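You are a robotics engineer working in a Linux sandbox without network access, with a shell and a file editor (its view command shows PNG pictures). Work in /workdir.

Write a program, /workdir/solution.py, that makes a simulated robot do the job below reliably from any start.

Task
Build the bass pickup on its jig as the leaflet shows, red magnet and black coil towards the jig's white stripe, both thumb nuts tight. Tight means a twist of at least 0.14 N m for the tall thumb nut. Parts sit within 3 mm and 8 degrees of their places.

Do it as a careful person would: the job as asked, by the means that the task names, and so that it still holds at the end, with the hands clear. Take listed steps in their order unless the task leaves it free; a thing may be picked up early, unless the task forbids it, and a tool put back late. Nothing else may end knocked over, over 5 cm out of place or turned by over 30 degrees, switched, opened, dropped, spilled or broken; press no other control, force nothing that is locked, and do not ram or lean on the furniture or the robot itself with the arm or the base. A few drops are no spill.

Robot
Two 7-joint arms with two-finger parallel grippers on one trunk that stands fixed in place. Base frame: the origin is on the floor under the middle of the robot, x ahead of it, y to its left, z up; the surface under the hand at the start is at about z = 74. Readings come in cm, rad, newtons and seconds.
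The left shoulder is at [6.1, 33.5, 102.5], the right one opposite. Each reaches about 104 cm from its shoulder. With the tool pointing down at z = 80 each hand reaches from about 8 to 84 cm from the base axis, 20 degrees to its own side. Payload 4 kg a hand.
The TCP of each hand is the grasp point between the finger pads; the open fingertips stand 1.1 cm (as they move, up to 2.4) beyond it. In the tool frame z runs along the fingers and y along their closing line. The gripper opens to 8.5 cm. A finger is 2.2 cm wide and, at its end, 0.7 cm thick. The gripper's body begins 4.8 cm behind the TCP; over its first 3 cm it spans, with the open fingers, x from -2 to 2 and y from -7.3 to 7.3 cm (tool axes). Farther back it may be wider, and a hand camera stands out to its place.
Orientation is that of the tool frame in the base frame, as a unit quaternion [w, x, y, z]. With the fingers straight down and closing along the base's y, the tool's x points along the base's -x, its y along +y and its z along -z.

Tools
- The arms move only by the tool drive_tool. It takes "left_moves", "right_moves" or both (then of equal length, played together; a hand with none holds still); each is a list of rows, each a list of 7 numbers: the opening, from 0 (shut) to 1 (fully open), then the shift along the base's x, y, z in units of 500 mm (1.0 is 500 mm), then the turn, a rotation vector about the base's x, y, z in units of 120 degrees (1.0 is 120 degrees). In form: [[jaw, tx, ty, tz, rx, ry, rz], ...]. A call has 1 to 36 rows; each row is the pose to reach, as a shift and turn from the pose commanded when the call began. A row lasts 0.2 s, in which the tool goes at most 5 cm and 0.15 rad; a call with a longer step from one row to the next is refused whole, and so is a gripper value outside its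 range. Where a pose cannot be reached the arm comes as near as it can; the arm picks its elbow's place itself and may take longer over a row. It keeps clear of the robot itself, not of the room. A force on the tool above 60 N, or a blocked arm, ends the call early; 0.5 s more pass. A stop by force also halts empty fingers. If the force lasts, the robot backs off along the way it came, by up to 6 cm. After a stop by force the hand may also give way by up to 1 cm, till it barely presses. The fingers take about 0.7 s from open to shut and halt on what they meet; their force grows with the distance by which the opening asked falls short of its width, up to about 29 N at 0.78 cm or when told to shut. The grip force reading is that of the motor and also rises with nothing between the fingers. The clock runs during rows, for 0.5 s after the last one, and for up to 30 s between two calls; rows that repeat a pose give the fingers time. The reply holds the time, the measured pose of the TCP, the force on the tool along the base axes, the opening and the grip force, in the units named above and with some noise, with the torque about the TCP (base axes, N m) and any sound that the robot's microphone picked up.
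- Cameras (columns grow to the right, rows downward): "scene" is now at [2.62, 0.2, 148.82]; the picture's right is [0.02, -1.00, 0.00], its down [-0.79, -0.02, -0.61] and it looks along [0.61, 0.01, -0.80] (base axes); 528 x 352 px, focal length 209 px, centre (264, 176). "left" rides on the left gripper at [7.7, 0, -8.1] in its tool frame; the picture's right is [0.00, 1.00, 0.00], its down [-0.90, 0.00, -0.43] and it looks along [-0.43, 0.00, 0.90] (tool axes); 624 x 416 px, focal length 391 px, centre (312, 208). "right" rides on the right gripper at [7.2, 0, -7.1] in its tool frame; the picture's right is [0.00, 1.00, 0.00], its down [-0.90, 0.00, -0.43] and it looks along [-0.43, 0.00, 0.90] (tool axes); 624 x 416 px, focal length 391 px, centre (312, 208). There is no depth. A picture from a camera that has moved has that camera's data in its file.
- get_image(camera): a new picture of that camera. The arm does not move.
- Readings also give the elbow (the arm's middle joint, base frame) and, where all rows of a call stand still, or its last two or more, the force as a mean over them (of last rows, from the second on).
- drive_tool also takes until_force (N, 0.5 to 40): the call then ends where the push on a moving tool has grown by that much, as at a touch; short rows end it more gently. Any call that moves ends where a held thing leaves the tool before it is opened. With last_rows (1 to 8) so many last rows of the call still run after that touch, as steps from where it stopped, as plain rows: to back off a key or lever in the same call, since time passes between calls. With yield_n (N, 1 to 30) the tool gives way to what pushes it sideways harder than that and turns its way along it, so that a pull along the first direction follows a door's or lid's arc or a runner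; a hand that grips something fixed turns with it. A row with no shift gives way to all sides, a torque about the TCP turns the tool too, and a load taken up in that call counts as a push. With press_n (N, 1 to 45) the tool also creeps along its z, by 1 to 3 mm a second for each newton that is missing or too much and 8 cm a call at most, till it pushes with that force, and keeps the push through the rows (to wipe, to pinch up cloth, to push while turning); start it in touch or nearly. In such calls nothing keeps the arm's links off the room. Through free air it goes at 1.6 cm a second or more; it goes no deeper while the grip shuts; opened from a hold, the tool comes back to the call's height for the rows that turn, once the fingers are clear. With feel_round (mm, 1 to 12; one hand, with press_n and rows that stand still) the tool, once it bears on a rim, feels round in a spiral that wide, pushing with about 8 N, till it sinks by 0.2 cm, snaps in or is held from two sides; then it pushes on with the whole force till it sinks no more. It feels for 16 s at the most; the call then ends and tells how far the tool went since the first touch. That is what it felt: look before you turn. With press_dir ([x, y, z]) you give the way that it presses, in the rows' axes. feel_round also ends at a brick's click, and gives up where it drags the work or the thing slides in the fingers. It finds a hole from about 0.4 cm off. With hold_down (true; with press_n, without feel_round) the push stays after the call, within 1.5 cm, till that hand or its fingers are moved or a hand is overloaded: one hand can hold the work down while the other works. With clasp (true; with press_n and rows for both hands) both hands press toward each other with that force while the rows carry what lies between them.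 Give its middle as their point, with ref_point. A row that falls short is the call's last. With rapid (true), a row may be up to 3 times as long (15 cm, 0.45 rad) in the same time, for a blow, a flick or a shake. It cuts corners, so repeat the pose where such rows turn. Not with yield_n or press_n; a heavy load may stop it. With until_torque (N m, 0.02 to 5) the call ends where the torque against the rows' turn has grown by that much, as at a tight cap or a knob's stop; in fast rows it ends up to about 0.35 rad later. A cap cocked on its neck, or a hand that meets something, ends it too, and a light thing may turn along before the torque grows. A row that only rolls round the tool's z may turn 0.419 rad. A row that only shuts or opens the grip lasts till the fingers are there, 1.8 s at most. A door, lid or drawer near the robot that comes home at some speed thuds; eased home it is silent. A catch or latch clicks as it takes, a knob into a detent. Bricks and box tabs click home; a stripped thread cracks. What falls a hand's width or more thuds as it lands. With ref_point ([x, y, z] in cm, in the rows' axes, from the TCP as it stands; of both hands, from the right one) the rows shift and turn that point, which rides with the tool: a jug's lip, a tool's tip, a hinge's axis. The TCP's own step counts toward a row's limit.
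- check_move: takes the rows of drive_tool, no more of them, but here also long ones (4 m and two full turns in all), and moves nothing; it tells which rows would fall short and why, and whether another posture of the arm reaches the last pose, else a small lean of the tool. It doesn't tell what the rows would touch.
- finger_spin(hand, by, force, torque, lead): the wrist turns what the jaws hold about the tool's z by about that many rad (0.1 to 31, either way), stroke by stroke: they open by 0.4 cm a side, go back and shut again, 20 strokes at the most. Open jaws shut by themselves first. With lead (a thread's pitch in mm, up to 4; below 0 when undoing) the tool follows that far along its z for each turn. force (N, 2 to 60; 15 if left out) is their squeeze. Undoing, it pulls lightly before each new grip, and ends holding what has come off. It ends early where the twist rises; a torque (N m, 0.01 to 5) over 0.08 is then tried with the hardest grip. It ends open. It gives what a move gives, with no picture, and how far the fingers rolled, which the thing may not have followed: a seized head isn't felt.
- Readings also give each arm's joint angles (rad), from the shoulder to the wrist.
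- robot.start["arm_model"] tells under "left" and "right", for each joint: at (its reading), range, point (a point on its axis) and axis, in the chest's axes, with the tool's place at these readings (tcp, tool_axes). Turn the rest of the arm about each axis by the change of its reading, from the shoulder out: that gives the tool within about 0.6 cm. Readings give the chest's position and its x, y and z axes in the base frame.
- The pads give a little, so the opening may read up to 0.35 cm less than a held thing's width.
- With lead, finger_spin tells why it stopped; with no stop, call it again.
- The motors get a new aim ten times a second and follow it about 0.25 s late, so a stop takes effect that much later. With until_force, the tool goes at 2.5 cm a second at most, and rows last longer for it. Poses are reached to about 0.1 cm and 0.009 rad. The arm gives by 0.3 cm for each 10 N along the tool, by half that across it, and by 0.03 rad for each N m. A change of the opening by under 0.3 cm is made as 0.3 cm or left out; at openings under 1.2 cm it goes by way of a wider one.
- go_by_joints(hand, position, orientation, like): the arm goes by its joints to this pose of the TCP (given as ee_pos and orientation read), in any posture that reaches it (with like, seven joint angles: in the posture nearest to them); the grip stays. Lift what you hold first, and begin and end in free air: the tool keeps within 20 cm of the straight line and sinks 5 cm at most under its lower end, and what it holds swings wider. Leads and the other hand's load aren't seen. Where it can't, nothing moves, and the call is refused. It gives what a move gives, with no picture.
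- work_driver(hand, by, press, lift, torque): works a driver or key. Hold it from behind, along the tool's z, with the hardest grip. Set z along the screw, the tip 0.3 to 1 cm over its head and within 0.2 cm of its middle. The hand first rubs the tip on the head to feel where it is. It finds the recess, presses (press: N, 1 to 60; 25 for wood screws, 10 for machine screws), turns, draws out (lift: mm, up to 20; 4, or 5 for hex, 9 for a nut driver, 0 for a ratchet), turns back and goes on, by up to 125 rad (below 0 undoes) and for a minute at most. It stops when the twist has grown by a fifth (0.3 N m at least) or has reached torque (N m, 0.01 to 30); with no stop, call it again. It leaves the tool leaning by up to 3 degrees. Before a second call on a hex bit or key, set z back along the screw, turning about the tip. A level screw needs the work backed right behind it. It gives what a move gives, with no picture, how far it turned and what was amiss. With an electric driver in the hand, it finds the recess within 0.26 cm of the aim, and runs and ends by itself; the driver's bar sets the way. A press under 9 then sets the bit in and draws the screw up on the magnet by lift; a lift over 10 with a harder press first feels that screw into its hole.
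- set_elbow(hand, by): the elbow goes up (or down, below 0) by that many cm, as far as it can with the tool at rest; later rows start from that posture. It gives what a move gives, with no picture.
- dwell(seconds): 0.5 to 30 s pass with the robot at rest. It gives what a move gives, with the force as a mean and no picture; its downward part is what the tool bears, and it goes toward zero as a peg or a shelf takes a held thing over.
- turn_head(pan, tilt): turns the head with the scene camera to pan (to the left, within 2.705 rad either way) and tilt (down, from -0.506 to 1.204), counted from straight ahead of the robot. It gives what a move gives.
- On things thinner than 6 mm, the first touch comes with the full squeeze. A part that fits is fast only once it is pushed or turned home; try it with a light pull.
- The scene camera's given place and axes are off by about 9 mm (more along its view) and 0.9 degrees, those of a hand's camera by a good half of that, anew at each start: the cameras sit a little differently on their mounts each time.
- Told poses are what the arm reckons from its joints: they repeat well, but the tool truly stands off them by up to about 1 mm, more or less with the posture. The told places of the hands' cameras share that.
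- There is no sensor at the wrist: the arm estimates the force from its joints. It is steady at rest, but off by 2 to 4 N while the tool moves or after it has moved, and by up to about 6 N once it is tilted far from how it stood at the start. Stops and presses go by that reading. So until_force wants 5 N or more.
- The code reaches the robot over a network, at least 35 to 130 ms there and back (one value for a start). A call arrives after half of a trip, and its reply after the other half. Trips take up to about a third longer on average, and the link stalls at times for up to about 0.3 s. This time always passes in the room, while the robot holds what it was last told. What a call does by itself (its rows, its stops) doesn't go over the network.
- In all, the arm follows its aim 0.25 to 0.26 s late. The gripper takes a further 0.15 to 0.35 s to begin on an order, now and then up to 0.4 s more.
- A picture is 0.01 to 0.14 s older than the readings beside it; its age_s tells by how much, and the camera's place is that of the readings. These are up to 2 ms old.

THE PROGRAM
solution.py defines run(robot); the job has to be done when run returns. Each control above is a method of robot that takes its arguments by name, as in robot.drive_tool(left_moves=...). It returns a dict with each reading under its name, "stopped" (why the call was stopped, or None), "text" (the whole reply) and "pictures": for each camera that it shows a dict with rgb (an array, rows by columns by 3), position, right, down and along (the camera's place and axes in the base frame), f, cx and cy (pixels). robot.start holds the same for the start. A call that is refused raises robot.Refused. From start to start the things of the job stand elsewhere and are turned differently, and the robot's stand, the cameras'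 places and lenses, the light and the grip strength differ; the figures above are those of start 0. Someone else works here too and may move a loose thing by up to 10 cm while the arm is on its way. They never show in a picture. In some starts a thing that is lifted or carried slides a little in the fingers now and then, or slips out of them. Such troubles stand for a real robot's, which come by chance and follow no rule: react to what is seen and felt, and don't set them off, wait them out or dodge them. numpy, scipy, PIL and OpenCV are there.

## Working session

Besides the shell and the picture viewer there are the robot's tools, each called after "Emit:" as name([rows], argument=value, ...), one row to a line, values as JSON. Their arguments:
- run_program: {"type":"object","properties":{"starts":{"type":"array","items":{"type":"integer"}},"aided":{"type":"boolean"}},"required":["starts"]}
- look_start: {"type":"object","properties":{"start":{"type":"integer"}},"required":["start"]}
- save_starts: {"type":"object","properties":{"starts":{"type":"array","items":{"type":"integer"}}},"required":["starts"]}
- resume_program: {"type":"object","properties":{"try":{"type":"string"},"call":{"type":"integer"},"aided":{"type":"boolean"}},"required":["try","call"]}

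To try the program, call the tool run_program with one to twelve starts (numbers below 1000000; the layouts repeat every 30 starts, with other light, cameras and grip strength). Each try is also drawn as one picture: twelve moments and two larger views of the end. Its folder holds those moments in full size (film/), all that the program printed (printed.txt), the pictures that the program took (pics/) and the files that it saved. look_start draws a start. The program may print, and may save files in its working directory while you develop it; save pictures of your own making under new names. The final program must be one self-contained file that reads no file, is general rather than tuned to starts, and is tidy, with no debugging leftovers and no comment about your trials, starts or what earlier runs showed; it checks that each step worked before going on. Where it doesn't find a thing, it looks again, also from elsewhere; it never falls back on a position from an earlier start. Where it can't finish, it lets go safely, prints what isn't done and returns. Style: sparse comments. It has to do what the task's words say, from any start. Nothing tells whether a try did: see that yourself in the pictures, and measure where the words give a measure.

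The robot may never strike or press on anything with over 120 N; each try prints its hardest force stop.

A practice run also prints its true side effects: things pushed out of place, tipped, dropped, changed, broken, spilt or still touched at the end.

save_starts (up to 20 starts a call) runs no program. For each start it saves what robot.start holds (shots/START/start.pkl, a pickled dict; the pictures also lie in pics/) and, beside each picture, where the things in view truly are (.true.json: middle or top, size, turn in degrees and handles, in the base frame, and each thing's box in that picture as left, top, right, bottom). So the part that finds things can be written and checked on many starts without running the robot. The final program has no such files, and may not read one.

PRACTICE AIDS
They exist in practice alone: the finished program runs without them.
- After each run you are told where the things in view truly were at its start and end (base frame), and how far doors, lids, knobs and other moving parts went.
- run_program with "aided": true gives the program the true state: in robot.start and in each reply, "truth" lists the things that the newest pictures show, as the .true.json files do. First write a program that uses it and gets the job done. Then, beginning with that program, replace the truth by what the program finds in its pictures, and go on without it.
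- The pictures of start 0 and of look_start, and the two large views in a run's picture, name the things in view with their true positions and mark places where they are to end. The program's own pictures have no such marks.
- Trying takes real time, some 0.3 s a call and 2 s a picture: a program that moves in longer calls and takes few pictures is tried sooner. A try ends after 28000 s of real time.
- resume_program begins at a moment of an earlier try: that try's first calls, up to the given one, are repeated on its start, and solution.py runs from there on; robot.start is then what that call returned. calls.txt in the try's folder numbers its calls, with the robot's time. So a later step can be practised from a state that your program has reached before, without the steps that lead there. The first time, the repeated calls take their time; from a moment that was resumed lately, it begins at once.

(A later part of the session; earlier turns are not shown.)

```bash
cd /workdir; sed -n 1700,2294p solution.py
```

```text
        covering = self.covering(seat)
        things = [thing for thing in self.room.loose(seat.kind) if thing in covering or not covering]
        if covering and not things:
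            return self.clear(covering, seat.position)
        things.sort(key=lambda thing: apart(thing, seat))
        standing = [thing for thing in things if thing.lie is seat.kind.upright and len(covering) < 2]
        lying = [thing for thing in things if thing.lie is not seat.kind.upright]
        best = None
        for plans in ((self.to_seat(thing, seat) for thing in standing), (self.upright(thing) for thing in lying)):
            for plan in filter(None, plans):
                best = plan if best is None or plan.cost < best.cost else best
                if best.cost < 1.0:
                    break
            if best is not None and best.cost < 2.5:
                return best
        if best is not None:
            detour = self.aside(best.thing, best.thing.position)
            return detour if detour and detour.cost + 1.5 + best.thing.moves < best.cost else best
        for thing in things:
            wish = self.to_seat(thing, seat, False) if thing in standing else None
            plan = wish and self.clear(self.in_the_way(wish), thing.position, 0) or self.clear([thing], seat.position)
            if plan is not None:
                return plan
        return None

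    def clear(self, things, avoid, depth=1):
        """A plan that moves one of the things away, or first what hems it in."""
        for thing in things:
            plan = thing.lie.rolls and self.upright(thing) or self.aside(thing, avoid)
            if plan:
                return plan
        for thing in things if depth else ():
            wish = self.aside(thing, avoid, False)
            plan = wish and self.clear(self.in_the_way(wish), thing.position, depth - 1) or self.slide(thing)
            if plan:
                return plan
        return None


# ---------------------------------------------------------------- the job

TOUCH = 6.5
# The twists asked of a nut in turn, in N m: less each time that the fingers slip, but always over the 0.14 needed.
TWISTS = (0.25, 0.25, 0.22, 0.19, 0.17, 0.16)
RUN, LEAD = THREAD_START - THREAD_END, THREAD_PITCH / (2 * np.pi)


class Job:
    def __init__(self, robot):
        self.hands = self.left, self.right = [Hand(robot, side) for side in SIDES]
        self.room = Room()
        self.planner = Planner(self.room, self.hands)
        self.out = list(self.hands)
        self.seats, self.tight = [], collections.Counter()
        self.doubts, self.last_seen = [], {}

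    def park(self, hand):
        if hand in self.out:
            hand.travel(upright((30, 38 * hand.sign, TABLE + 26), np.pi), self.room.free_for(hand, FULL_GAP), FULL_GAP)
            self.out.remove(hand)

    def go(self, hand, target, gap=None):
        self.park(self.left if hand is self.right else self.right)
        self.out = [hand]
        hand.travel(target, self.room.free_for(hand, gap), gap)

    # ------------------------------------------------------------ looking

    def view_of(self, hand, point, distance, ways):
        """A picture of a point from the first of the (yaw, slant) ways that the arm can take, or None."""
        free = self.room.free_for(hand, FULL_GAP, 1.5)
        for yaw, slant in ways:
            target = hand.aimed(np.asarray(point, float), distance, np.radians(yaw), slant)
            posture = hand.arm.posture(target)
            if posture is not None and posture[1] < 0.8 and free(target):
                try:
                    self.go(hand, target, FULL_GAP)
                except Trouble:
                    continue
                return hand.look()
        return None

    def views_round(self, point, distance, count=3):
        """Pictures of a point from different sides."""
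        views = []
        for hand in sorted(self.hands, key=lambda hand: hand not in self.out):
            inward = np.degrees(np.arctan2(*(hand.arm.shoulder - point)[1::-1]))
            for yaws, slants in (((65, 45, 90), (0.45, 0.25, 0)), ((-65, -45, -90), (0.45, 0.25, 0)),
                                 ((0, 25, -25), (0.1, -0.2, -0.45))):
                if len(views) < count:
                    view = self.view_of(hand, point, distance, [(inward + yaw, slant) for slant in slants for yaw in yaws])
                    views += [view] * (view is not None)
            if len(views) >= 2:
                break
        return views

    def sweep(self, hand, places, distance, yaw=180):
        ways = [(yaw, 0), (yaw, -0.2), (yaw - 30, 0), (yaw + 30, 0), (180, -0.45)]
        views = [self.view_of(hand, (x, y, self.room.table), distance, ways) for x, y in places]
        return [view for view in views if view is not None]

    def survey(self, shift):
        """Finds the jig, how the cameras sit, and all that lies on the table."""
        room, views = self.room, []
        for hand, ys in ((self.left, (22, 0)), (self.right, (-44, -22))):
            places = [(x + shift, y - shift) for y, way in zip(ys, (1, -1)) for x in (38, 51, 64, 76)[::way]]
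            own = self.sweep(hand, places, 34)
            hand.grey = table_colour(own)
            views += own
        found = spot_jig([Chart(view, TABLE + JIG_HEIGHT) for view in views], 10)
        if found is None or found.score < 0.4:
            raise Trouble("the jig is not in sight")
        jig = flat(*found.pose[:2, 3], TABLE + JIG_HEIGHT, yaw_of(found.pose))
        room.jig = Thing(JIG, JIG.upright, jig)
        for hand in self.hands:
            own = [view for view in views if view.hand is hand and view.shows(room.jig.outline).mean() > 0.6]
            for yaws, slants in (((180, 150, 210), (0.3, 0.15, 0)), ((90, 120), (0.6, 0.45, 0.3, 0.15, 0)),
                                 ((270, 300, 240), (0.6, 0.75, 0.45, 0.3))):
                own.append(self.view_of(hand, jig[:3, 3], 22 + abs(shift), itertools.product(yaws, slants)))
            room.jig.pose = calibrate(hand, [view for view in own if view is not None], jig)
        room.table = room.jig.position[2] - JIG_HEIGHT
        seats = {JIG: Seat(JIG, None, room.jig.pose)}
        seats[JIG].fill(room.jig, room.jig.pose)
        for kind, base, place in LEAFLET:
            seats[kind] = Seat(kind, seats[base], room.jig.pose @ pose(place))
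            self.seats.append(seats[kind])
        room.find_all(views)

    def look_again(self, point):
        """Brings what is known of the things round a point up to date."""
        room = self.room
        point = np.array([*point[:2], room.table + 1])
        views = self.views_round(point, 27)
        room.follow_boards(views)
        for thing in room.loose():
            if room.sight(thing, views) > 1.5 and room.locate(thing, views, MEDIUM).score < 0.25:
                self.lose(thing)
        waiting = [seat for seat in self.seats if seat.thing is None]
        for seat in waiting:
            if seat.kind is waiting[0].kind and room.missing(seat.kind):
                result = self.sits(seat, views)[1]
                if result.score > 0.3 and colour_share(Thing(seat.kind, seat.kind.upright, result.pose), views) > 0.3:
                    self.check(seat)
        for kind in PARTS:
            room.add_things(kind, views, point, 20, 0.06)
        placed = [seat for seat in self.seats if seat.thing is not None]
        for seat in placed if not any(map(room.missing, PARTS)) else ():
            if seat.kind.lies is placed[-1].kind.lies and room.sight(seat.thing, views) > 1.5:
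                if not self.sits(seat, views)[0] and not self.check(seat):
                    room.add_things(seat.kind, views, point, 20, 0.06)

    def lose(self, thing, where=None):
        self.room.forget(thing)
        self.tight[thing.seat] = 0
        self.last_seen[thing.kind] = thing.position if where is None else where

    def search(self, kind, round_number):
        """Goes over the whole table for a missing part, from where it was last seen, closer each round."""
        room = self.room
        start = self.last_seen.get(kind, room.jig.position)[:2]
        shift, yaw = ((0, 180), (5, 225), (-4, 135))[round_number % 3]
        places = sorted(itertools.product(np.arange(31, 90, 11) + shift, np.arange(-60, 36, 15) - shift),
                        key=lambda place: np.linalg.norm(place - start))
        views = []
        while places and not room.loose(kind):
            hand = self.left if places[0][1] > 0 else self.right
            batch = sorted([place for place in places if (place[1] > 0) == (hand is self.left)][:6])
            places = [place for place in places if place not in batch]
            views = views[-6:] + self.sweep(hand, batch, 28 - 2 * min(round_number, 2), yaw)
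            room.add_things(kind, views, leniency=0.04 * min(round_number + 1, 3))

    def sits(self, seat, views):
        """Whether the views show a seat's part in its place on the jig, and the fit."""
        room, lie, jig = self.room, seat.kind.upright, self.room.jig
        seen = fit(jig.lie.shape, jig.pose, views, (0.1, 0.1, 0.08, 0.002, 0.002, 0.004), MEDIUM,
                   room.solids([jig], furniture=False))
        error = seen.pose @ inv(jig.pose) if seen.score > 0.3 else np.eye(4)
        start = error @ (seat.pose if seat.thing is None else seat.thing.pose)
        turns = (0.03, 0.03, 0.03) if lie.radius > 3 else (0.01, 0.01, 0.001)
        screen = Shape().add(room.solids([seat.thing], furniture=False), error, edges=False)
        result = fit(lie.shape, start, views, (0.12, 0.12, 0.25, *turns), MEDIUM, screen)
        shown = result.score > 0.42
        if seat.kind is POLE:
            shown = result.score > 0.3 and room.evidence(Thing(POLE, lie, result.pose), views, seat.thing) > 0.22
        result.pose = inv(error) @ result.pose
        off = np.linalg.norm((result.pose[:3, 3] - seat.position)[:2])
        heights = apply(result.pose, lie.outline)[:, 2] - apply(seat.pose, lie.outline)[:, 2]
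        skew = abs(wrap(yaw_of(result.pose) - yaw_of(seat.pose), np.pi)) * (lie.radius > 3)
        proud = 0.27 if seat.kind is not COVER else 0.2 if seat.misses < 4 else 0.35
        level = heights.max() < proud and heights.min() > -0.27 - RUN * (seat.kind is NUT)
        return shown and off < 0.25 and skew < 0.07 and level, result

    def views_over(self, hand, tool, *steps):
        """Pictures from over a tool pose, for each (rise, step aside, gap) for which there is room."""
        way = tool[:3, 1] * np.sign(tool[:3, 1] @ (hand.arm.shoulder - tool[:3, 3]))
        views = []
        for rise, aside, gap in steps:
            free = self.room.free_for(hand, gap, 0.6 if aside else 0.03)
            for extra, offset in itertools.product((0, 1.5, 3, -1.5), (aside, -aside, aside / 2)):
                target = shifted(tool, (rise + extra) * Z + offset * way)
                if free(target) and hand.arm.posture(target) is not None:
                    self.go(hand, target, gap)
                    views.append(hand.look())
                    break
        return views

    def check(self, seat, hand=None):
        """Makes sure that a seat's part is home, by eye and in doubt by pressing on it, and notes how it is."""
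        room, kind = self.room, seat.kind
        for pressed in (False, True):
            views = self.views_over(hand, hand.tool, (0, 0, FULL_GAP), (3, 6, FULL_GAP)) if hand else []
            if len(views) < 2:
                views += self.views_round(seat.position, 20, 2)
            home, result = self.sits(seat, views)
            offset = result.pose[:3, 3] - seat.position
            nearly = np.linalg.norm(offset[:2]) < 0.35 and result.pose[2, 2] > 0.98 and result.score > 0.2
            pressable = offset[2] >= 0.2 and result.score >= 0.4 if kind is POLE else kind not in (PLATE, NUT)
            if home or pressed or not (nearly and pressable):
                break
            hand, height = self.press(seat)
            if abs(height) < 0.17 and kind not in (COVER, POLE):
                home = True
                break
        thing = seat.thing or Thing(kind, kind.upright, seat.pose)
        self.lose(thing)
        if home:
            room.things.append(thing)
            seat.fill(thing, result.pose)
            return True
        seat.misses += 1
        starts = [result.pose]
        for lean, yaw in itertools.product((0.3, 0.6, 0.9), np.arange(8) * np.pi / 4) if kind.upright.round else ():
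            starts.append(shifted(seat.pose, (kind.entry - 0.1) * Z) @ flat(0, 0, 0, yaw) @ pose(rotation=turn(lean * Y)))
        best = surest(room.refine(Thing(kind, kind.upright, start), views) for start in starts)
        if best.score > 0.36:
            room.things.append(best)
        return False

    def inspect(self, plan):
        """Looks at a thing from close by. False if it does not lie quite as was thought."""
        room, thing, hand = self.room, plan.thing, plan.hand
        before = thing.pose
        views = self.views_over(hand, plan.grasp, (8, 6, FULL_GAP), (3.5, 0, plan.opening))
        if not views or np.linalg.norm((hand.tool[:3, 3] - plan.grasp[:3, 3])[:2]) > 0.6:
            raise Trouble(f"there is no room over the {thing.kind.name}")
        last = room.evidence(room.locate(thing, views), views[-1:])
        if thing.score < 0.22 or last < 0.15:
            room.phantoms.append(Thing(thing.kind, thing.lie, before))
            self.lose(thing, before[:3, 3])
            raise Trouble(f"the {thing.kind.name} is not where it was seen")
        moved = difference(thing.pose, before)
        return np.linalg.norm(moved[:3]) < 0.5 and np.linalg.norm(moved[3:]) < 0.12

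    # ------------------------------------------------------------ handling

    def pick(self, plan):
        thing, hand, hold, tool = plan.thing, plan.hand, plan.hold, plan.grasp
        up = way_out(tool)
        over = shifted(tool, min(thing.outline[:, 2].max() - thing.position[2] + 0.6, 3) * up)
        hand.drive(between(hand.tool, over, 0.5) + between(over, tool, 0.3), rest=2, until_force=TOUCH)
        if hand.stopped and (hand.tool[:3, 3] - tool[:3, 3]) @ up > 0.2:
            raise Trouble(f"the fingers met something over the {thing.kind.name}")
        if np.linalg.norm(difference(hand.tool, tool)[:3]) > 0.1 and not hand.stopped:
            hand.move(tool, until_force=TOUCH)
        hand.grip(0)
        if not max(hold.width - 0.4, hold.width / 2) < hand.gap < hold.width + 0.3:
            hand.grip(plan.opening)
            raise Trouble(f"the fingers missed the {thing.kind.name}")
        if thing.lie in MAGNET_LIES and hold.width < 2 and not self.gauge(hand, thing):
            hand.grip(plan.opening)
            hand.move(over, shift=0.5)
            return False
        thing.pose = thing.pose @ plan.twin
        slack = apply(inv(hand.tool), tool[:3, 3]) * (1, 0, 1)
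        hand.load = Load(thing, shifted(inv(hold.tool), slack), hand.gap)
< truncated lines 276-301 >
... the fingers, in which it may have slid."""
        load, shape = hand.load, hand.load.thing.lie.shape
        held, pads = view.tool @ load.pose, view.tool @ pose((tip(load.width) - 0.5) * Z)
        ray = unit(held[:3, 3] - view.camera[:3, 3])
        end_on = load.thing.lie.round and abs(ray @ held[:3, 2]) > 0.75
        if end_on:
            # A round part seen end-on does not show its depth, so one that has slid has to be taken anew.
            held, shifts, turns = view.tool @ load.taken, (0.07, 0.05, 0.07), (0.01, 0.015, 0.01)
            slides = [shifted(held, d * np.cross(ray, view.tool[:3, 1])) for d in (-0.8, -0.5, -0.25, 0.25, 0.5, 0.8)]
        else:
            shifts = (0.25, 0.06, 0.15) if wide else (0.12, 0.05, 0.08)
            turns = (0.012, 0.08, 0.012) if wide else (0.008, 0.04, 0.008)
            turns = (0.05, turns[1], turns[1]) if load.thing.kind is PLATE else turns
            steps = [pose(d * axis) for d in (-0.7, 0.7) for axis in (X, Z)]
            steps += [pose(rotation=turn(a * Y)) for a in (-0.4, -0.2, 0.2, 0.4)]
            slides = [pads @ step @ inv(pads) @ held for step in steps]
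        doubt, sigmas = turned_doubt(view.tool, shifts, turns), MEDIUM if end_on else COARSE
        best = fit(shape, held, [view], doubt, sigmas if wide else MEDIUM)
        for start in slides if wide or end_on or best.score < load.score - 0.1 else ():
            other = fit(shape, start, [view], doubt, sigmas)
            if other.score > best.score + 0.06 and other.seen > 0.7 * best.seen:
                best = other
        load.pose, load.score = inv(view.tool) @ best.pose, best.score
        if best.score < 0.3 or end_on and np.linalg.norm(best.pose[:3, 3] - held[:3, 3]) > 0.22:
            raise Trouble(f"the {load.thing.kind.name} sits askew in the fingers")

    def see_base(self, hand, view, base):
        """How the thing that takes the load stands off its own seat, as this view shows it."""
        screen = self.room.solids([base, hand.load.thing], furniture=False)
        screen.add(hand.load.thing.lie.shape, view.tool @ hand.load.pose, edges=False)
        result = fit(base.lie.shape, base.pose, [view], (0.15, 0.15, 0.03, 0.002, 0.002, 0.01), MEDIUM, screen)
        seat = base.seat.pose
        t = flat(*result.pose[:3, 3], yaw_of(seat) + wrap(yaw_of(result.pose) - yaw_of(seat), np.pi))
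        return t @ inv(seat)

    def align(self, plan):
        """Brings the load just over its seat, by what one picture shows of both, and returns the goal."""
        hand, load, kind = plan.hand, plan.hand.load, plan.thing.kind
        height = kind.entry + 1.2 + 0.08 * kind.upright.radius
        self.go(hand, shifted(plan.goal, height * Z) @ load.tool)
        for k in range(4):
            view = hand.look()
            self.see_load(hand, view, k == 0)
            goal = self.see_base(hand, view, plan.seat.base.thing) @ plan.goal
            error = difference(shifted(goal, height * Z), view.tool @ load.pose)
            if k and np.linalg.norm(error[:2]) < 0.07 and np.linalg.norm(error[3:]) * kind.upright.radius < 0.08:
                break
            level, height = shifted(goal, height * Z) @ load.tool, kind.entry + 0.3
            lower = shifted(goal, height * Z) @ load.tool
            hand.carry(between(hand.tool, level, 0.3, 0.03) + between(level, lower, 0.3), until_force=TOUCH)
        return goal

    def insert(self, plan):
        hand, load, kind = plan.hand, plan.hand.load, plan.thing.kind

        def height():
            return (hand.tool @ load.pose)[2, 3] - goal[2, 3]

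        for _ in range(1 if kind.upright.round else 3):
            goal = self.align(plan)
            drop = self.planner.least_drop(goal @ load.tool, load.width, kind.drop, self.room.solids([load.thing]))
            drop = plan.drop if drop is None else drop
            for feelings in range(3):
                hand.carry(between(hand.tool, shifted(goal, (drop or -0.15) * Z) @ load.tool, 0.1), until_force=TOUCH)
                before = height()
                if before < max(drop + 0.2, kind.falls_home):
                    if kind is COVER and before > 0.08:
                        self.wiggle(hand)
                    return
                if feelings == 2:
                    break
                hand.carry([hand.tool], press_n=8, feel_round=3, press_dir=[0, 0, -1])
                if height() > before - 0.12:
                    break
                self.see_load(hand, hand.look(), False)
                goal = shifted(goal, ((hand.tool @ load.pose)[:3, 3] - goal[:3, 3]) * (1, 1, 0))
            hand.carry(between(hand.tool, shifted(hand.tool, (kind.entry + 1 - height()) * Z), 0.3))
        raise Trouble(f"the {kind.name} does not go into its place")

    @staticmethod
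    def wiggle(hand):
        """Works a part down with a light push and small circles."""
        steps = [(0.12 * np.cos(a), 0.12 * np.sin(a), 0, 0, 0, 0.015 * np.sin(a / 3)) for a in np.arange(30) * np.pi / 5]
        path = [nudged(hand.tool, np.array(step)) for step in steps] + [hand.tool]
        hand.drive(path, rest=2, press_n=12, press_dir=[0, 0, -1])

    @staticmethod
    def release(hand):
        load, hand.load, up = hand.load, None, way_out(hand.tool)
        hand.drive([hand.tool], load.width + RELEASE, rest=2)
        hand.drive(between(hand.tool, shifted(hand.tool, 2.5 * up), 0.5) + [shifted(hand.tool, 2.5 * up + 1.5 * Z)], rest=1)

    def set_down(self, hand, goal, drop, look):
        """Puts the load on the table. False if it met something on the way down."""
        load = hand.load
        self.go(hand, shifted(goal, (drop + 1.5) * Z) @ load.tool)
        if look:
            view = hand.look()
            self.see_load(hand, view, True)
        level = shifted(goal, (drop + 1.5) * Z) @ load.tool
        hand.carry(between(hand.tool, level, 0.3, 0.03) + between(level, shifted(level, -1.1 * Z), 0.3), until_force=TOUCH)
        if not hand.stopped:
            hand.carry(between(hand.tool, shifted(goal, (drop - 0.03) * Z) @ load.tool, 0.08), until_force=TOUCH)
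        height = (hand.tool @ load.pose)[2, 3] - goal[2, 3]
        load.thing.pose = self.room.settled(load.thing.lie, goal)
        self.release(hand)
        return height < drop + 0.4

    def reach_for(self, seat, hold):
        """A hand, and its pose, for a hold on a seated part."""
        place = seat.pose if seat.thing is None else seat.thing.pose
        tools = [place @ twin @ hold for twin in seat.kind.upright.twins[::3] + [flat(0, 0, 0, np.pi)]]
        options = [(twist(hand, tool) + 0.6 * (hand is self.left), (hand, tool)) for hand in self.hands for tool in tools]
        best = cheapest(options, lambda option: (strain := workable(*option)) is not None and (strain, None) or None)
        if best is None:
            raise Trouble(f"no hand reaches the {seat.kind.name}")
        return best[1]

    def press(self, seat):
        """Presses a part home with shut fingers. Returns the hand, and how far the part still stands proud."""
        hand, tool = self.reach_for(seat, upright((0, 0, seat.kind.upright.top + tip(0)), 0))
        self.go(hand, shifted(tool, 4.5 * Z), 0)
        over = shifted(tool, 1.5 * Z)
        hand.drive(between(hand.tool, over, 0.4) + between(over, shifted(tool, -0.6 * Z), 0.1), until_force=10)
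        if hand.stopped and (hand.tool[2, 3] - tool[2, 3] > 0.15 or seat.kind is COVER):
            self.wiggle(hand)
        height = hand.tool[2, 3] - tool[2, 3]
        hand.move(shifted(hand.tool, 4 * Z), shift=1.0)
        return hand, height

    def carry_out(self, plan):
        self.doubts = [plan.thing.position]
        if not self.inspect(plan):
            return
        if plan.level is not None:
            self.slide(plan)
        elif self.pick(plan):
            (self.lay if plan.seat is None else self.fit_in)(plan)

    def attempt(self, plan):
        """Carries a plan out. If it fails, its poses count against them in later plans."""
        grasp = plan.grasp
        try:
            self.carry_out(plan)
        except Trouble:
            plan.hand.failures += [grasp] + [plan.goal @ plan.hold.tool] * plan.hand.holding()
            raise

    def lay(self, plan):
        thing, load, goal, turning = plan.thing, plan.hand.load, plan.goal, plan.lie is not plan.thing.lie
        if turning:
            load.pose = load.taken = load.pose @ thing.lie.rest
            goal, thing.pose, thing.lie = goal @ thing.lie.rest, thing.pose @ thing.lie.rest, plan.lie
        source, thing.moves = thing.position, thing.moves + 1
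        self.doubts.append(goal[:3, 3])
        if not self.set_down(plan.hand, goal, plan.drop, turning):
            raise Trouble(f"the {thing.kind.name} met something as it was put down")
        if self.room.on_jig(source) and self.seats[0].thing is not None:
            self.look_again(self.room.jig.position)

    def fit_in(self, plan):
        self.doubts = [plan.seat.position]
        self.insert(plan)
        plan.seat.fill(plan.thing, plan.goal)
        self.release(plan.hand)
        if not self.check(plan.seat, plan.hand):
            raise Trouble(f"the {plan.thing.kind.name} is not home")

    def empty_hand(self, hand):
        """Puts down what a hand still holds, or notes where it lost it, and backs off."""
        load = hand.load
        for attempt in range(3):
            if not hand.holding():
                break
            goals = self.planner.free_spots(load.thing)[8 * attempt:] + [(9.0, load.thing.pose)]
            place = self.planner.best_place(hand, load, hand.tool, goals, 0.8, self.room.solids([load.thing]))
            with contextlib.suppress(Trouble):
                if place is not None:
                    self.set_down(hand, place[1], place[2] or -0.6, False)
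                    self.doubts.append(load.thing.position)
                    return
        if hand.holding():
            down = shifted(hand.tool, (self.room.table - hand.tool[2, 3]) * Z)
            hand.carry(between(hand.tool, down, 0.3), until_force=TOUCH)
        if load is not None:
            self.doubts = [(hand.tool @ load.pose)[:3, 3]]
            self.lose(load.thing, self.doubts[0])
            if hand.holding():
                self.release(hand)
            hand.load = None
        hand.move(shifted(hand.tool, 4 * Z), shift=0.8)

    def recover(self, trouble):
        print(f"{trouble}; looking again")
        with contextlib.suppress(Trouble):
            for hand in self.out:
                self.empty_hand(hand)
            doubts, self.doubts = self.doubts, []
            for point in doubts:
                self.look_again(point)

    def fill_seats(self):
        searches = collections.Counter()
        while seat := next((seat for seat in self.seats if seat.thing is None), None):
            seat.tries += 1
            if seat.tries > 16:
                raise Trouble(f"the {seat.kind.name} could not be put in its place")
            try:
                plan = self.planner.next_move(seat)
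                if plan is not None:
                    self.attempt(plan)
                elif self.room.loose(seat.kind):
                    self.doubts = [self.room.loose(seat.kind)[0].position]
                    self.room.phantoms.append(self.room.loose(seat.kind)[0])
                    self.lose(self.room.loose(seat.kind)[0])
                    raise Trouble(f"there is no way to take the {seat.kind.name}")
                elif searches[seat] < 3:
                    self.search(seat.kind, searches[seat])
                    searches[seat] += 1
                else:
                    seat.tries = 99
            except Trouble as trouble:
                self.recover(trouble)

    def grasp_nut(self, seat, depth):
        """Brings the open fingers round a nut that has gone so far down its stud, and returns the hand."""
        hold = NUT.upright.holds[0]
        hand, tool = self.reach_for(seat, hold.tool)
        tool[2, 3] = seat.position[2] + hold.tool[2, 3] - min(depth, RUN)
        if hand.near(tool, 0.6, np.inf) and hand.gap > hold.width + 0.5:
            tool = upright(tool[:3, 3], yaw_of(hand.tool) + np.pi)
        else:
            self.go(hand, shifted(tool, 2.5 * Z), hold.width + 1.6)
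        for _ in range(2):
            hand.move(tool, shift=0.3, until_force=TOUCH)
        return hand

    def tighten(self, seat):
        """Runs a nut down its stud with a light grip, then turns it with the hardest till the wrist feels it tight."""
        self.doubts = [seat.position]
        depth = seat.position[2] - seat.thing.position[2]
        for _ in range(int((RUN - depth) / (17 * LEAD))):
            depth += LEAD * self.grasp_nut(seat, depth).spin(16, 15, TWISTS[0])
        for twist_asked in TWISTS:
            hand = self.grasp_nut(seat, depth)
            depth += LEAD * hand.spin(float(np.clip((RUN - depth) / LEAD + 3, 3, 20)), 60, twist_asked)
            if firm := "torque asked" in (hand.stopped or ""):
                break
        hand.move(shifted(hand.tool, 4 * Z), shift=0.5)
        seat.thing.pose[2, 3] = seat.position[2] - min(depth, RUN)
        home, result = self.sits(seat, self.views_over(hand, hand.tool, (0, 0, FULL_GAP), (3, 6, FULL_GAP)))
        depth = np.clip(seat.position[2] - result.pose[2, 3], 0, RUN)
        tight = firm and home and depth > 0.2
        seat.thing.pose[2, 3] = seat.position[2] - (RUN if tight else depth)
        if not firm and depth < 0.1:
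            self.lose(seat.thing)
            self.room.things.append(Thing(NUT, NUT.upright, result.pose))
        if not tight:
            raise Trouble("a thumb nut does not come tight")
        self.tight[seat] += 1

    def build(self):
        for shift in (0, -4, 4):
            try:
                self.survey(shift)
                break
            except Trouble as trouble:
                print(f"{trouble}; looking again")
                self.room.jig = None
        else:
            raise Trouble("the jig was not found")
        for seat in 5 * self.seats[-2:]:
            self.fill_seats()
            # Each nut is tried a second time, since the cover settles under the other one.
            if self.tight[seat] < 2:
                try:
                    self.tighten(seat)
                except Trouble as trouble:
                    self.recover(trouble)


def run(robot):
    job = Job(robot)
    try:
        job.build()
    except Trouble as trouble:
        print(f"Stopped: {trouble}")
    for hand in list(job.out):
        with contextlib.suppress(Trouble):
            if hand.load is not None:
                job.empty_hand(hand)
            job.park(hand)
    undone = [f"{seat.kind.name} not in place" for seat in job.seats if seat.thing is None]
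    undone += ["thumb nut not tight" for seat in job.seats[-2:] if not job.tight[seat]]
    print("Not done: " + ", ".join(undone or ["the whole job"]) if undone or not job.seats else "The pickup is built.")
```

```bash
cd /workdir; cat > /tmp/mm.py <<'EOF'
import sys, glob, os
import cv2, numpy as np
d=sys.argv[1]; out=sys.argv[2]
tiles=[]
for n in sys.argv[3:]:
    p=glob.glob(f'{d}/pics/{int(n):03d}_*.png')[0]
    im=cv2.resize(cv2.imread(p),(468,312),interpolation=cv2.INTER_AREA)
    cv2.putText(im,os.path.basename(p),(5,20),0,0.6,(0,255,255),2)
    tiles.append(im)
while len(tiles)%3: tiles.append(np.zeros_like(tiles[0]))
cv2.imwrite(out,np.vstack([np.hstack(tiles[i:i+3]) for i in range(0,len(tiles),3)]))
EOF
python3 /tmp/mm.py runs/032_start203 /tmp/a.png 106 109 115 117 123 125 137 139 141 144 146 148 150 153 159; python3 /tmp/mm.py runs/032_start203 /tmp/b.png 161 164 167 169 179 181 187 189 191 193 203 205 210 212 221
```

```text
(no output)
```

View /tmp/a.png

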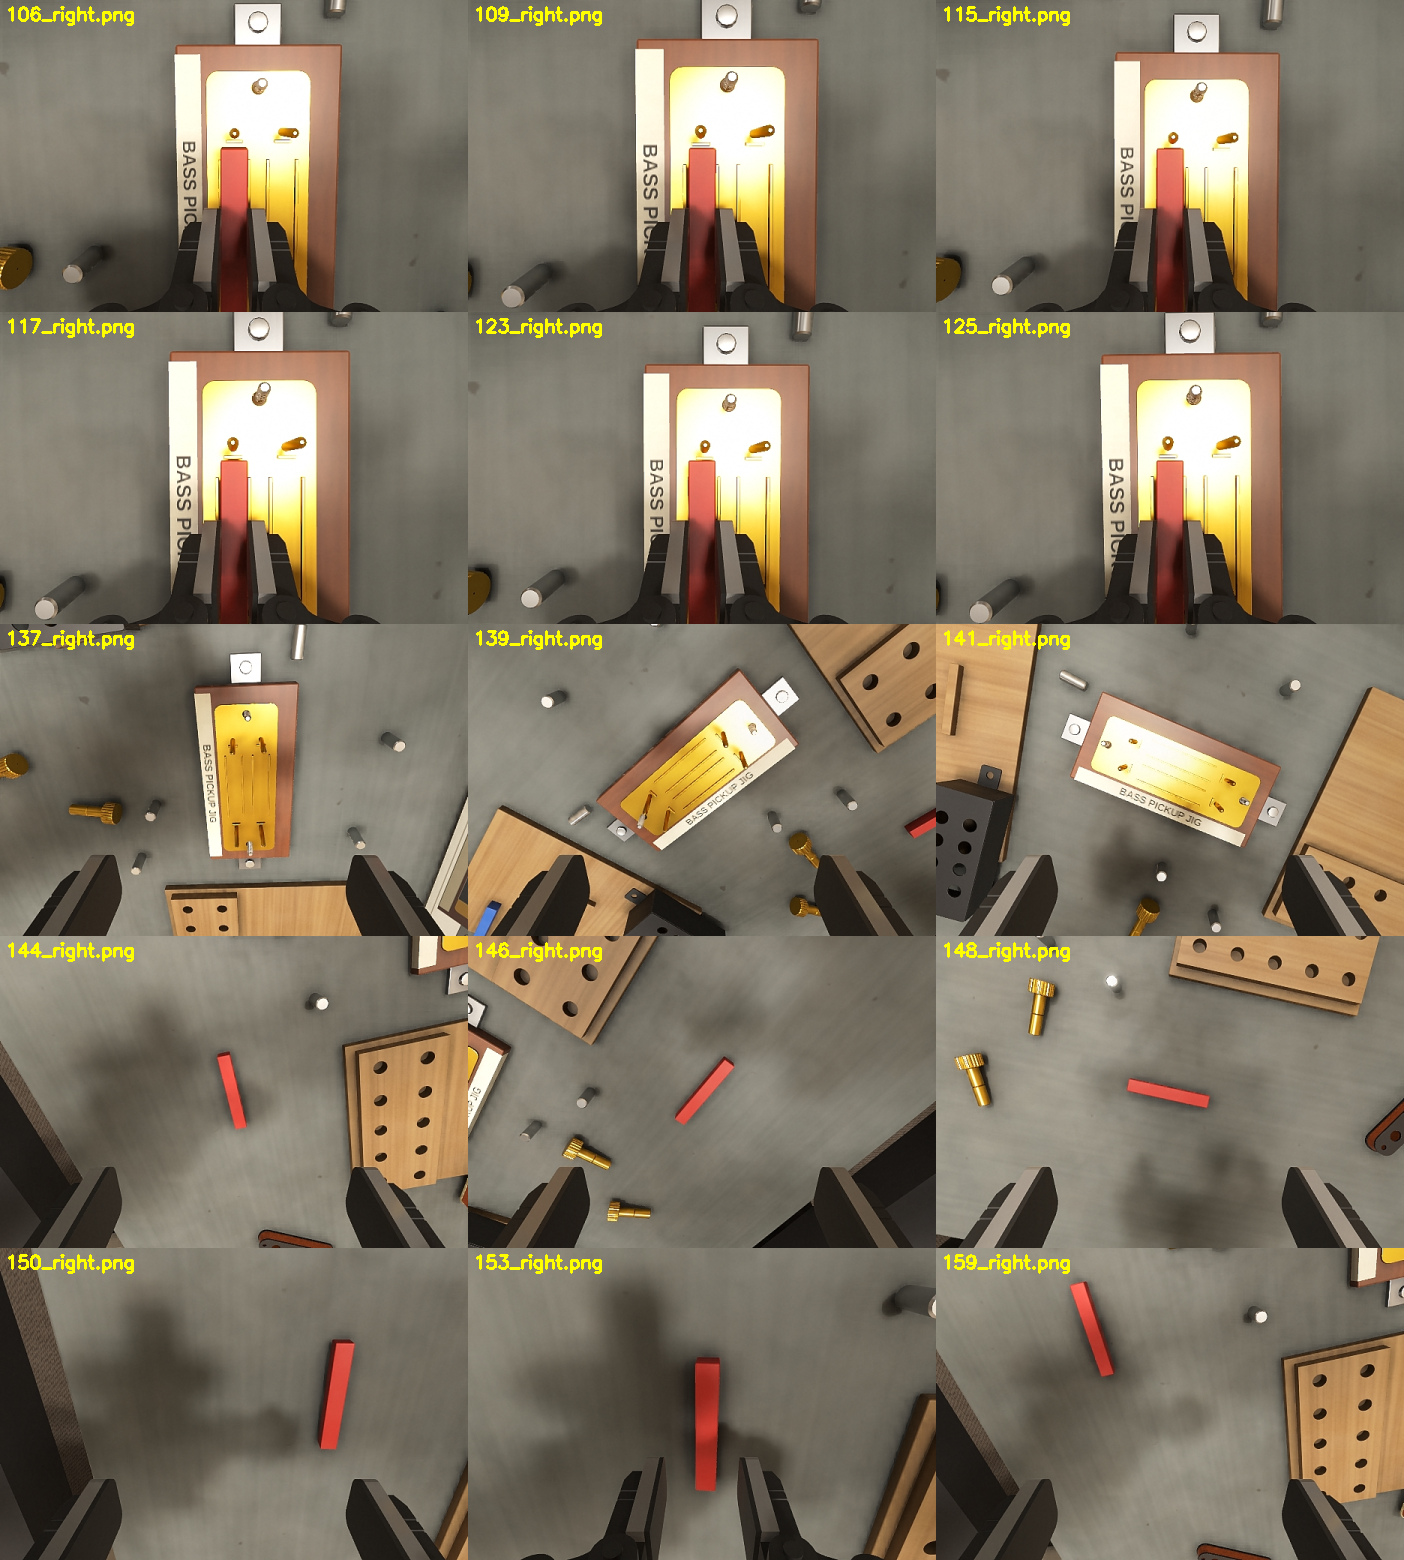

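View /tmp/b.png

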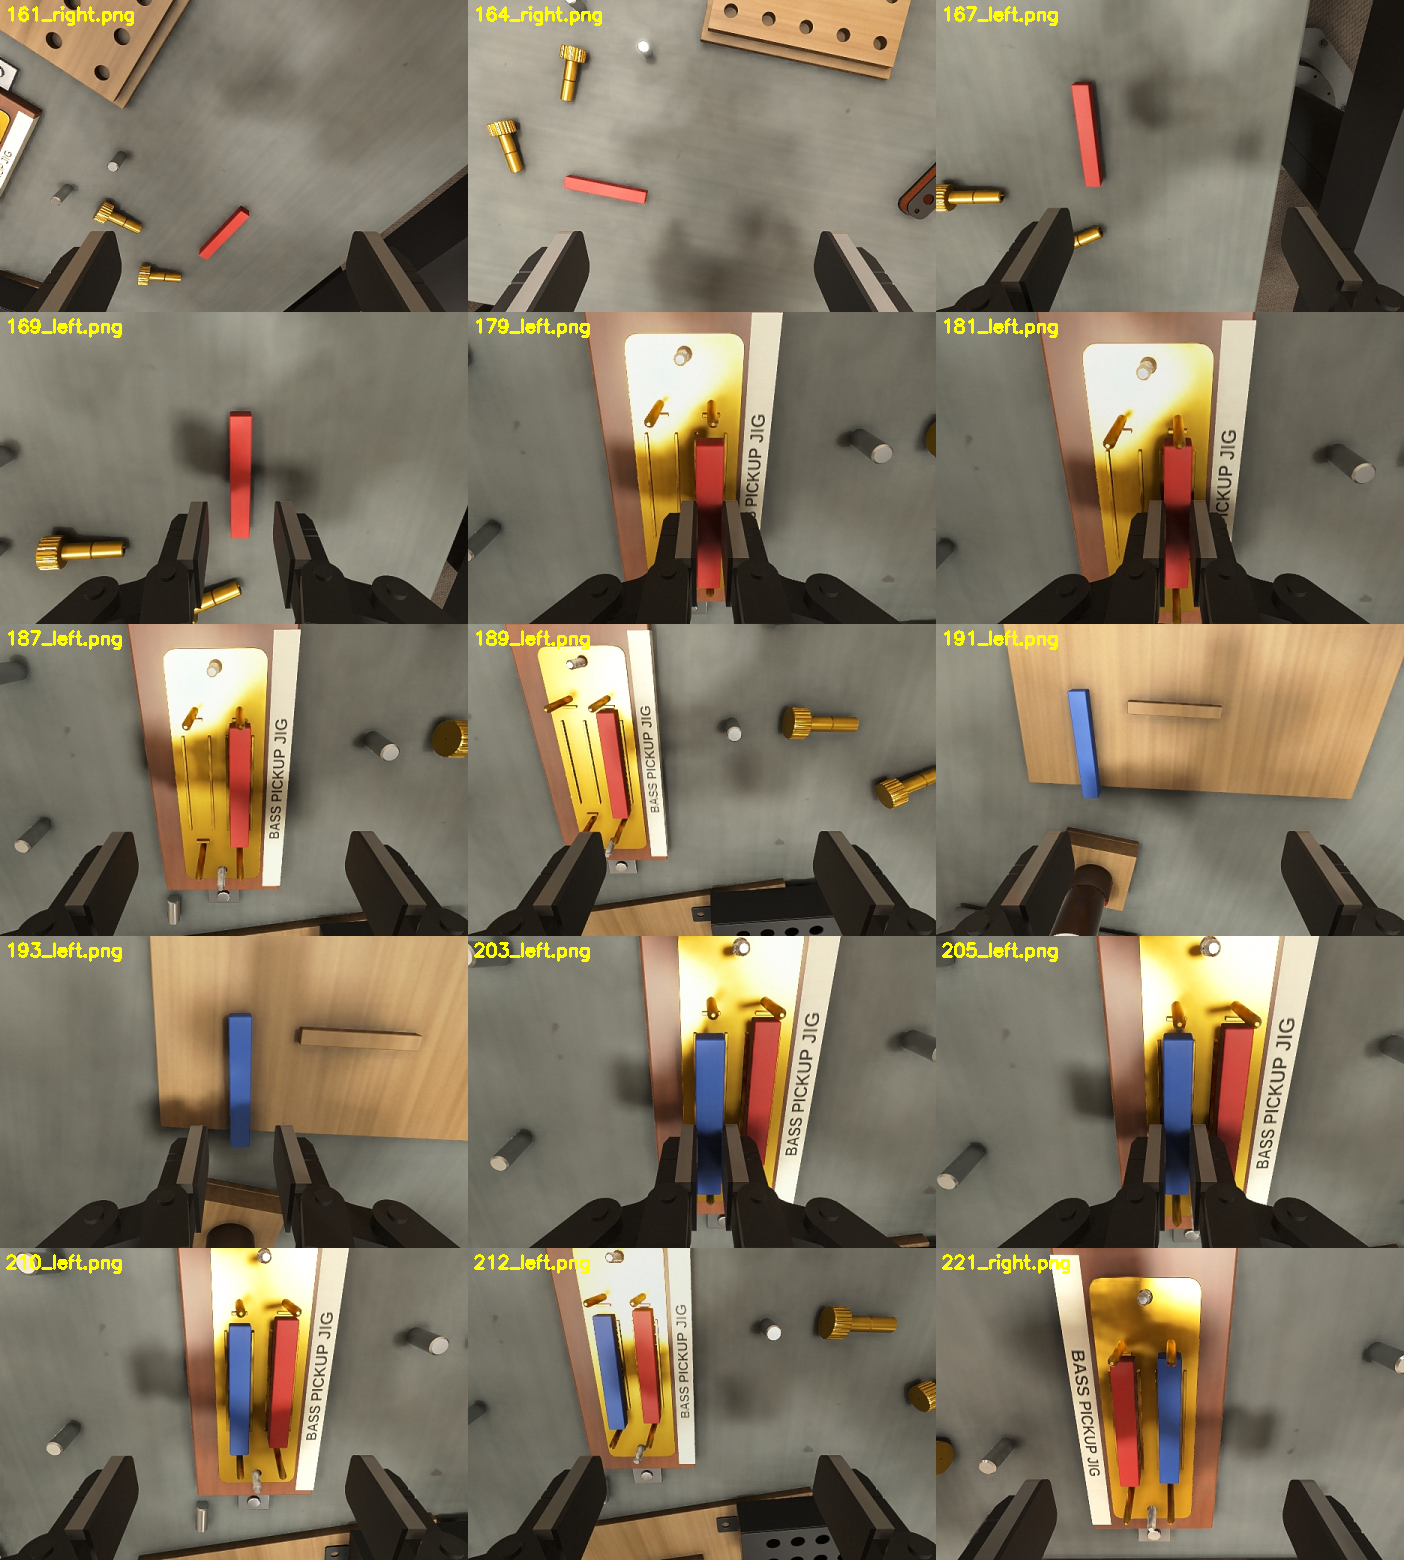

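```bash
cd /workdir; python3 /tmp/mm.py runs/032_start203 /tmp/a.png 223 226 228 230 233 235 244 246 252 254 256 258 263 265 268; sed -n 186,240p runs/032_start203/calls.txt | awk '{printf "%s:%s:%s  ", $1,$2,$4}'
```

```text
186:405.8:drive_tool  187:408.0:drive_tool  188:408.0:get_image  189:409.4:drive_tool  190:409.5:get_image  191:411.8:drive_tool  192:413.4:drive_tool  193:413.5:get_image  194:418.2:drive_tool  195:418.2:get_image  196:421.7:drive_tool  197:421.7:get_image  198:455.1:drive_tool  199:455.1:get_image  200:456.8:drive_tool  201:456.8:get_image  202:461.1:drive_tool  203:462.2:drive_tool  204:463.0:drive_tool  205:463.8:drive_tool  206:464.5:drive_tool  207:465.3:drive_tool  208:467.0:drive_tool  209:468.8:drive_tool  210:468.9:get_image  211:471.5:drive_tool  212:471.5:get_image  213:473.6:drive_tool  214:475.0:drive_tool  215:477.0:drive_tool  216:479.3:drive_tool  217:479.3:get_image  218:480.8:drive_tool  219:480.8:get_image  220:485.6:drive_tool  221:485.7:get_image  222:487.3:drive_tool  223:487.3:get_image  224:490.9:drive_tool  225:492.2:drive_tool  226:494.0:drive_tool  227:500.9:drive_tool  228:500.9:get_image  229:503.4:drive_tool  230:503.4:get_image  231:505.0:drive_tool  232:505.1:get_image  233:511.3:drive_tool  234:512.8:drive_tool  235:514.8:drive_tool  236:516.6:drive_tool  237:516.6:get_image  238:518.0:drive_tool  239:518.1:get_image  240:527.5:drive_tool  
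```

View /tmp/a.png

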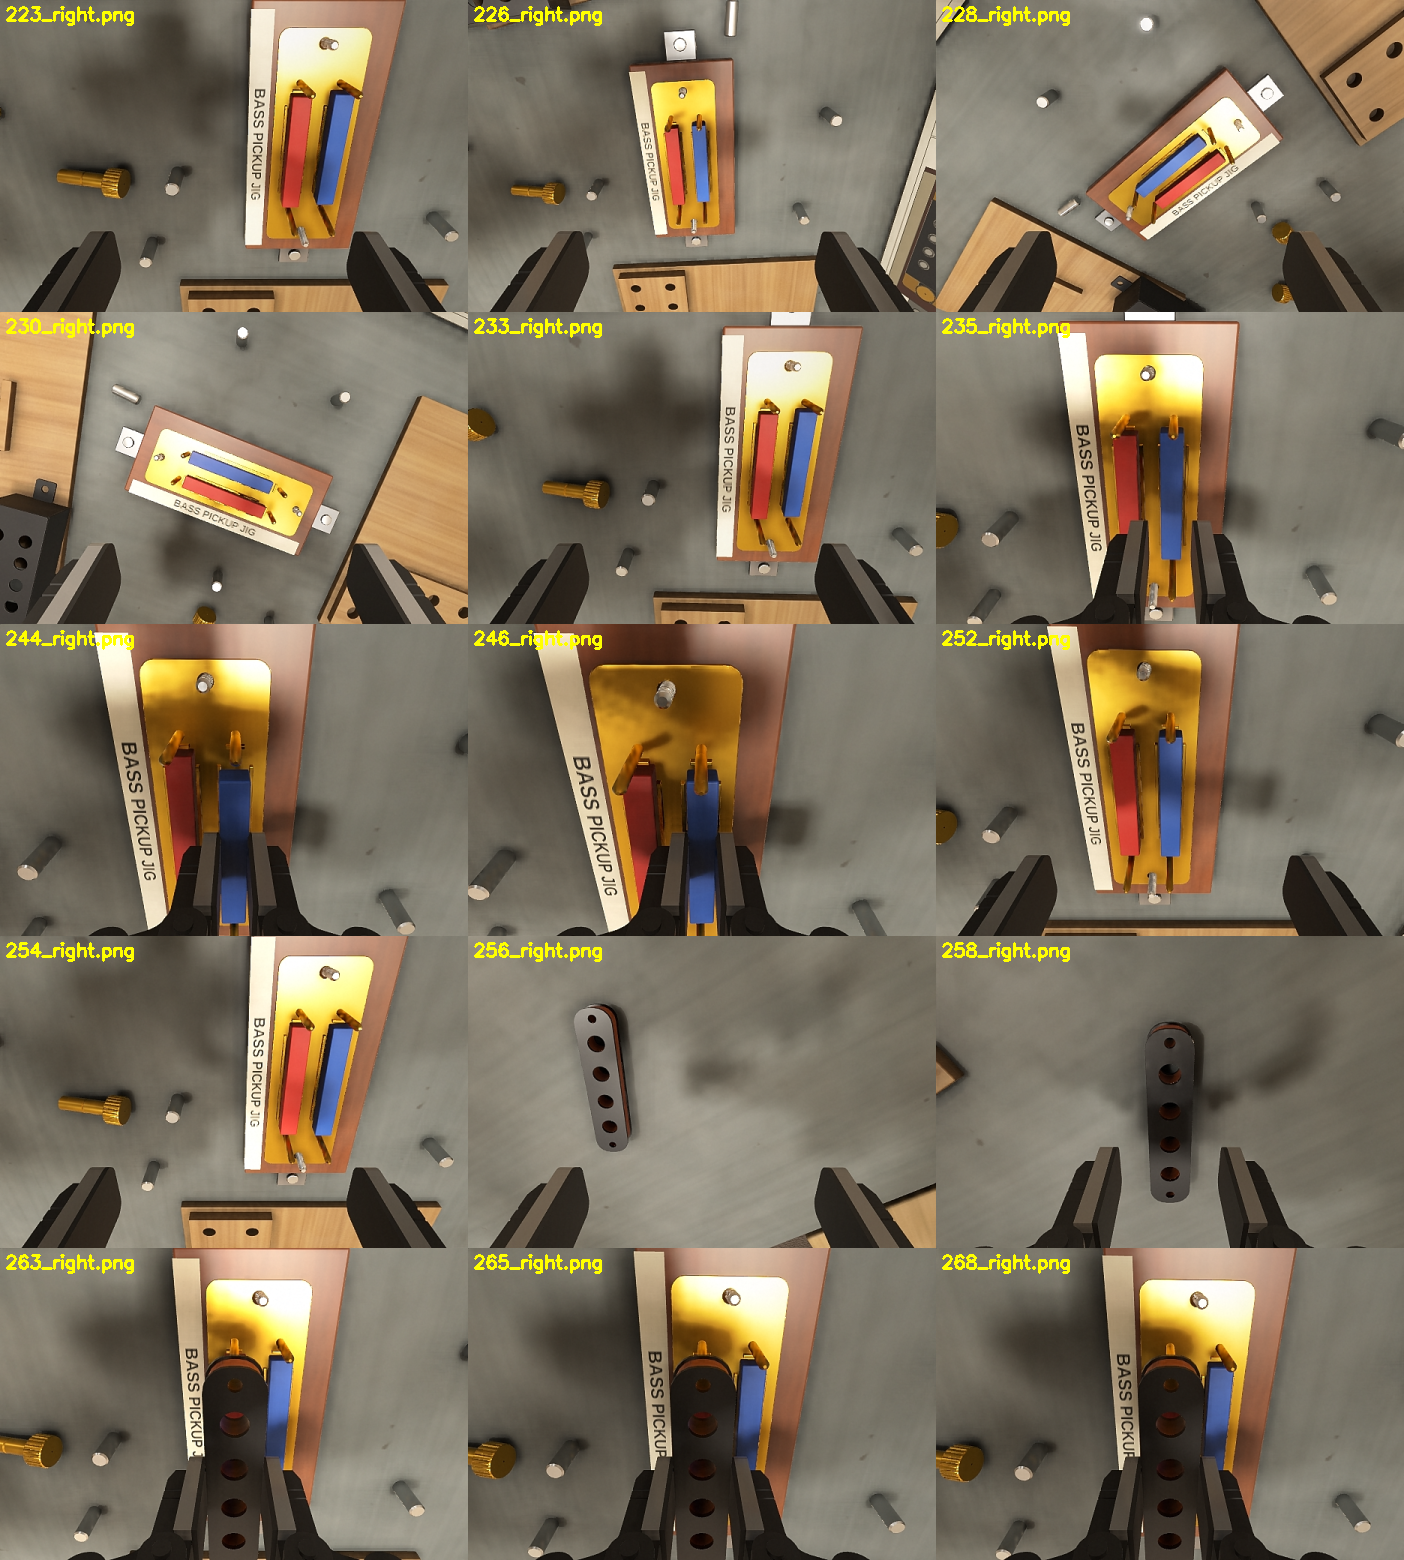

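```bash
cd /workdir; cat > /tmp/stage.py <<'EOF'
import sys, glob, os, json
import cv2, numpy as np
run=sys.argv[1]
tiles=[]
def crop(im,mask,size=230):
    ys,xs=np.nonzero(mask); cx,cy=int(np.median(xs)),int(np.median(ys))
    pad=cv2.copyMakeBorder(im,200,200,200,200,cv2.BORDER_CONSTANT)
    return cv2.resize(pad[cy+200-150:cy+200+150,cx+200-150:cx+200+150],(size,size),interpolation=cv2.INTER_AREA)
for d in sorted(glob.glob(f'runs/{run}_start*'), key=lambda s:int(s.split('start')[1])):
    pics=sorted([p for p in glob.glob(d+'/pics/*.png') if 'scene' not in p], key=lambda p:int(os.path.basename(p).split('_')[0]))
    best=None
    for i,p in enumerate(pics[:len(pics)*2//3]):
        im=cv2.imread(p); b,g,r=[im[...,k].astype(float)+5 for k in range(3)]
        red=(r>2.1*g)&(r>2.1*b)&(r>110)&(np.abs(g-b)<0.25*g+8); blue=(b>1.6*r)&(b>1.3*g)&(b>90)
        if red.sum()>1500 and blue.sum()>1500:
            c1=np.median(np.argwhere(red),0); c2=np.median(np.argwhere(blue),0)
            if np.linalg.norm(c1-c2)<80: best=(i,im,red|blue)
    if best is None: continue
    i,im,m=best
    t=crop(im,m); cv2.putText(t,d.split('start')[1],(5,20),0,0.6,(0,255,255),2); tiles.append(t)
    got=None
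    for p in pics[i+1:i+45]:
        im=cv2.imread(p); b,g,r=[im[...,k].astype(float)+5 for k in range(3)]
        gold=(r>1.9*b)&(g>1.5*b)&(r>150)
        blue=(b>1.6*r)&(b>1.3*g)&(b>90)
        cream=(r>170)&(r/b>1.12)&(r/b<1.5)&(r/g<1.1)
        fingers=im[330:,250:375].mean()
        if gold.sum()>1500 and blue.sum()<400 and cream.sum()>4000:
            got=(im,gold); 
            if fingers>70: break
    t=crop(*got) if got else np.zeros_like(t); tiles.append(t)
while len(tiles)%6: tiles.append(np.zeros_like(tiles[0]))
cv2.imwrite(f'/tmp/stage_{run}.png',np.vstack([np.hstack(tiles[i:i+6]) for i in range(0,len(tiles),6)]))
EOF
python3 /tmp/stage.py 032
```

```text
(no output)
```

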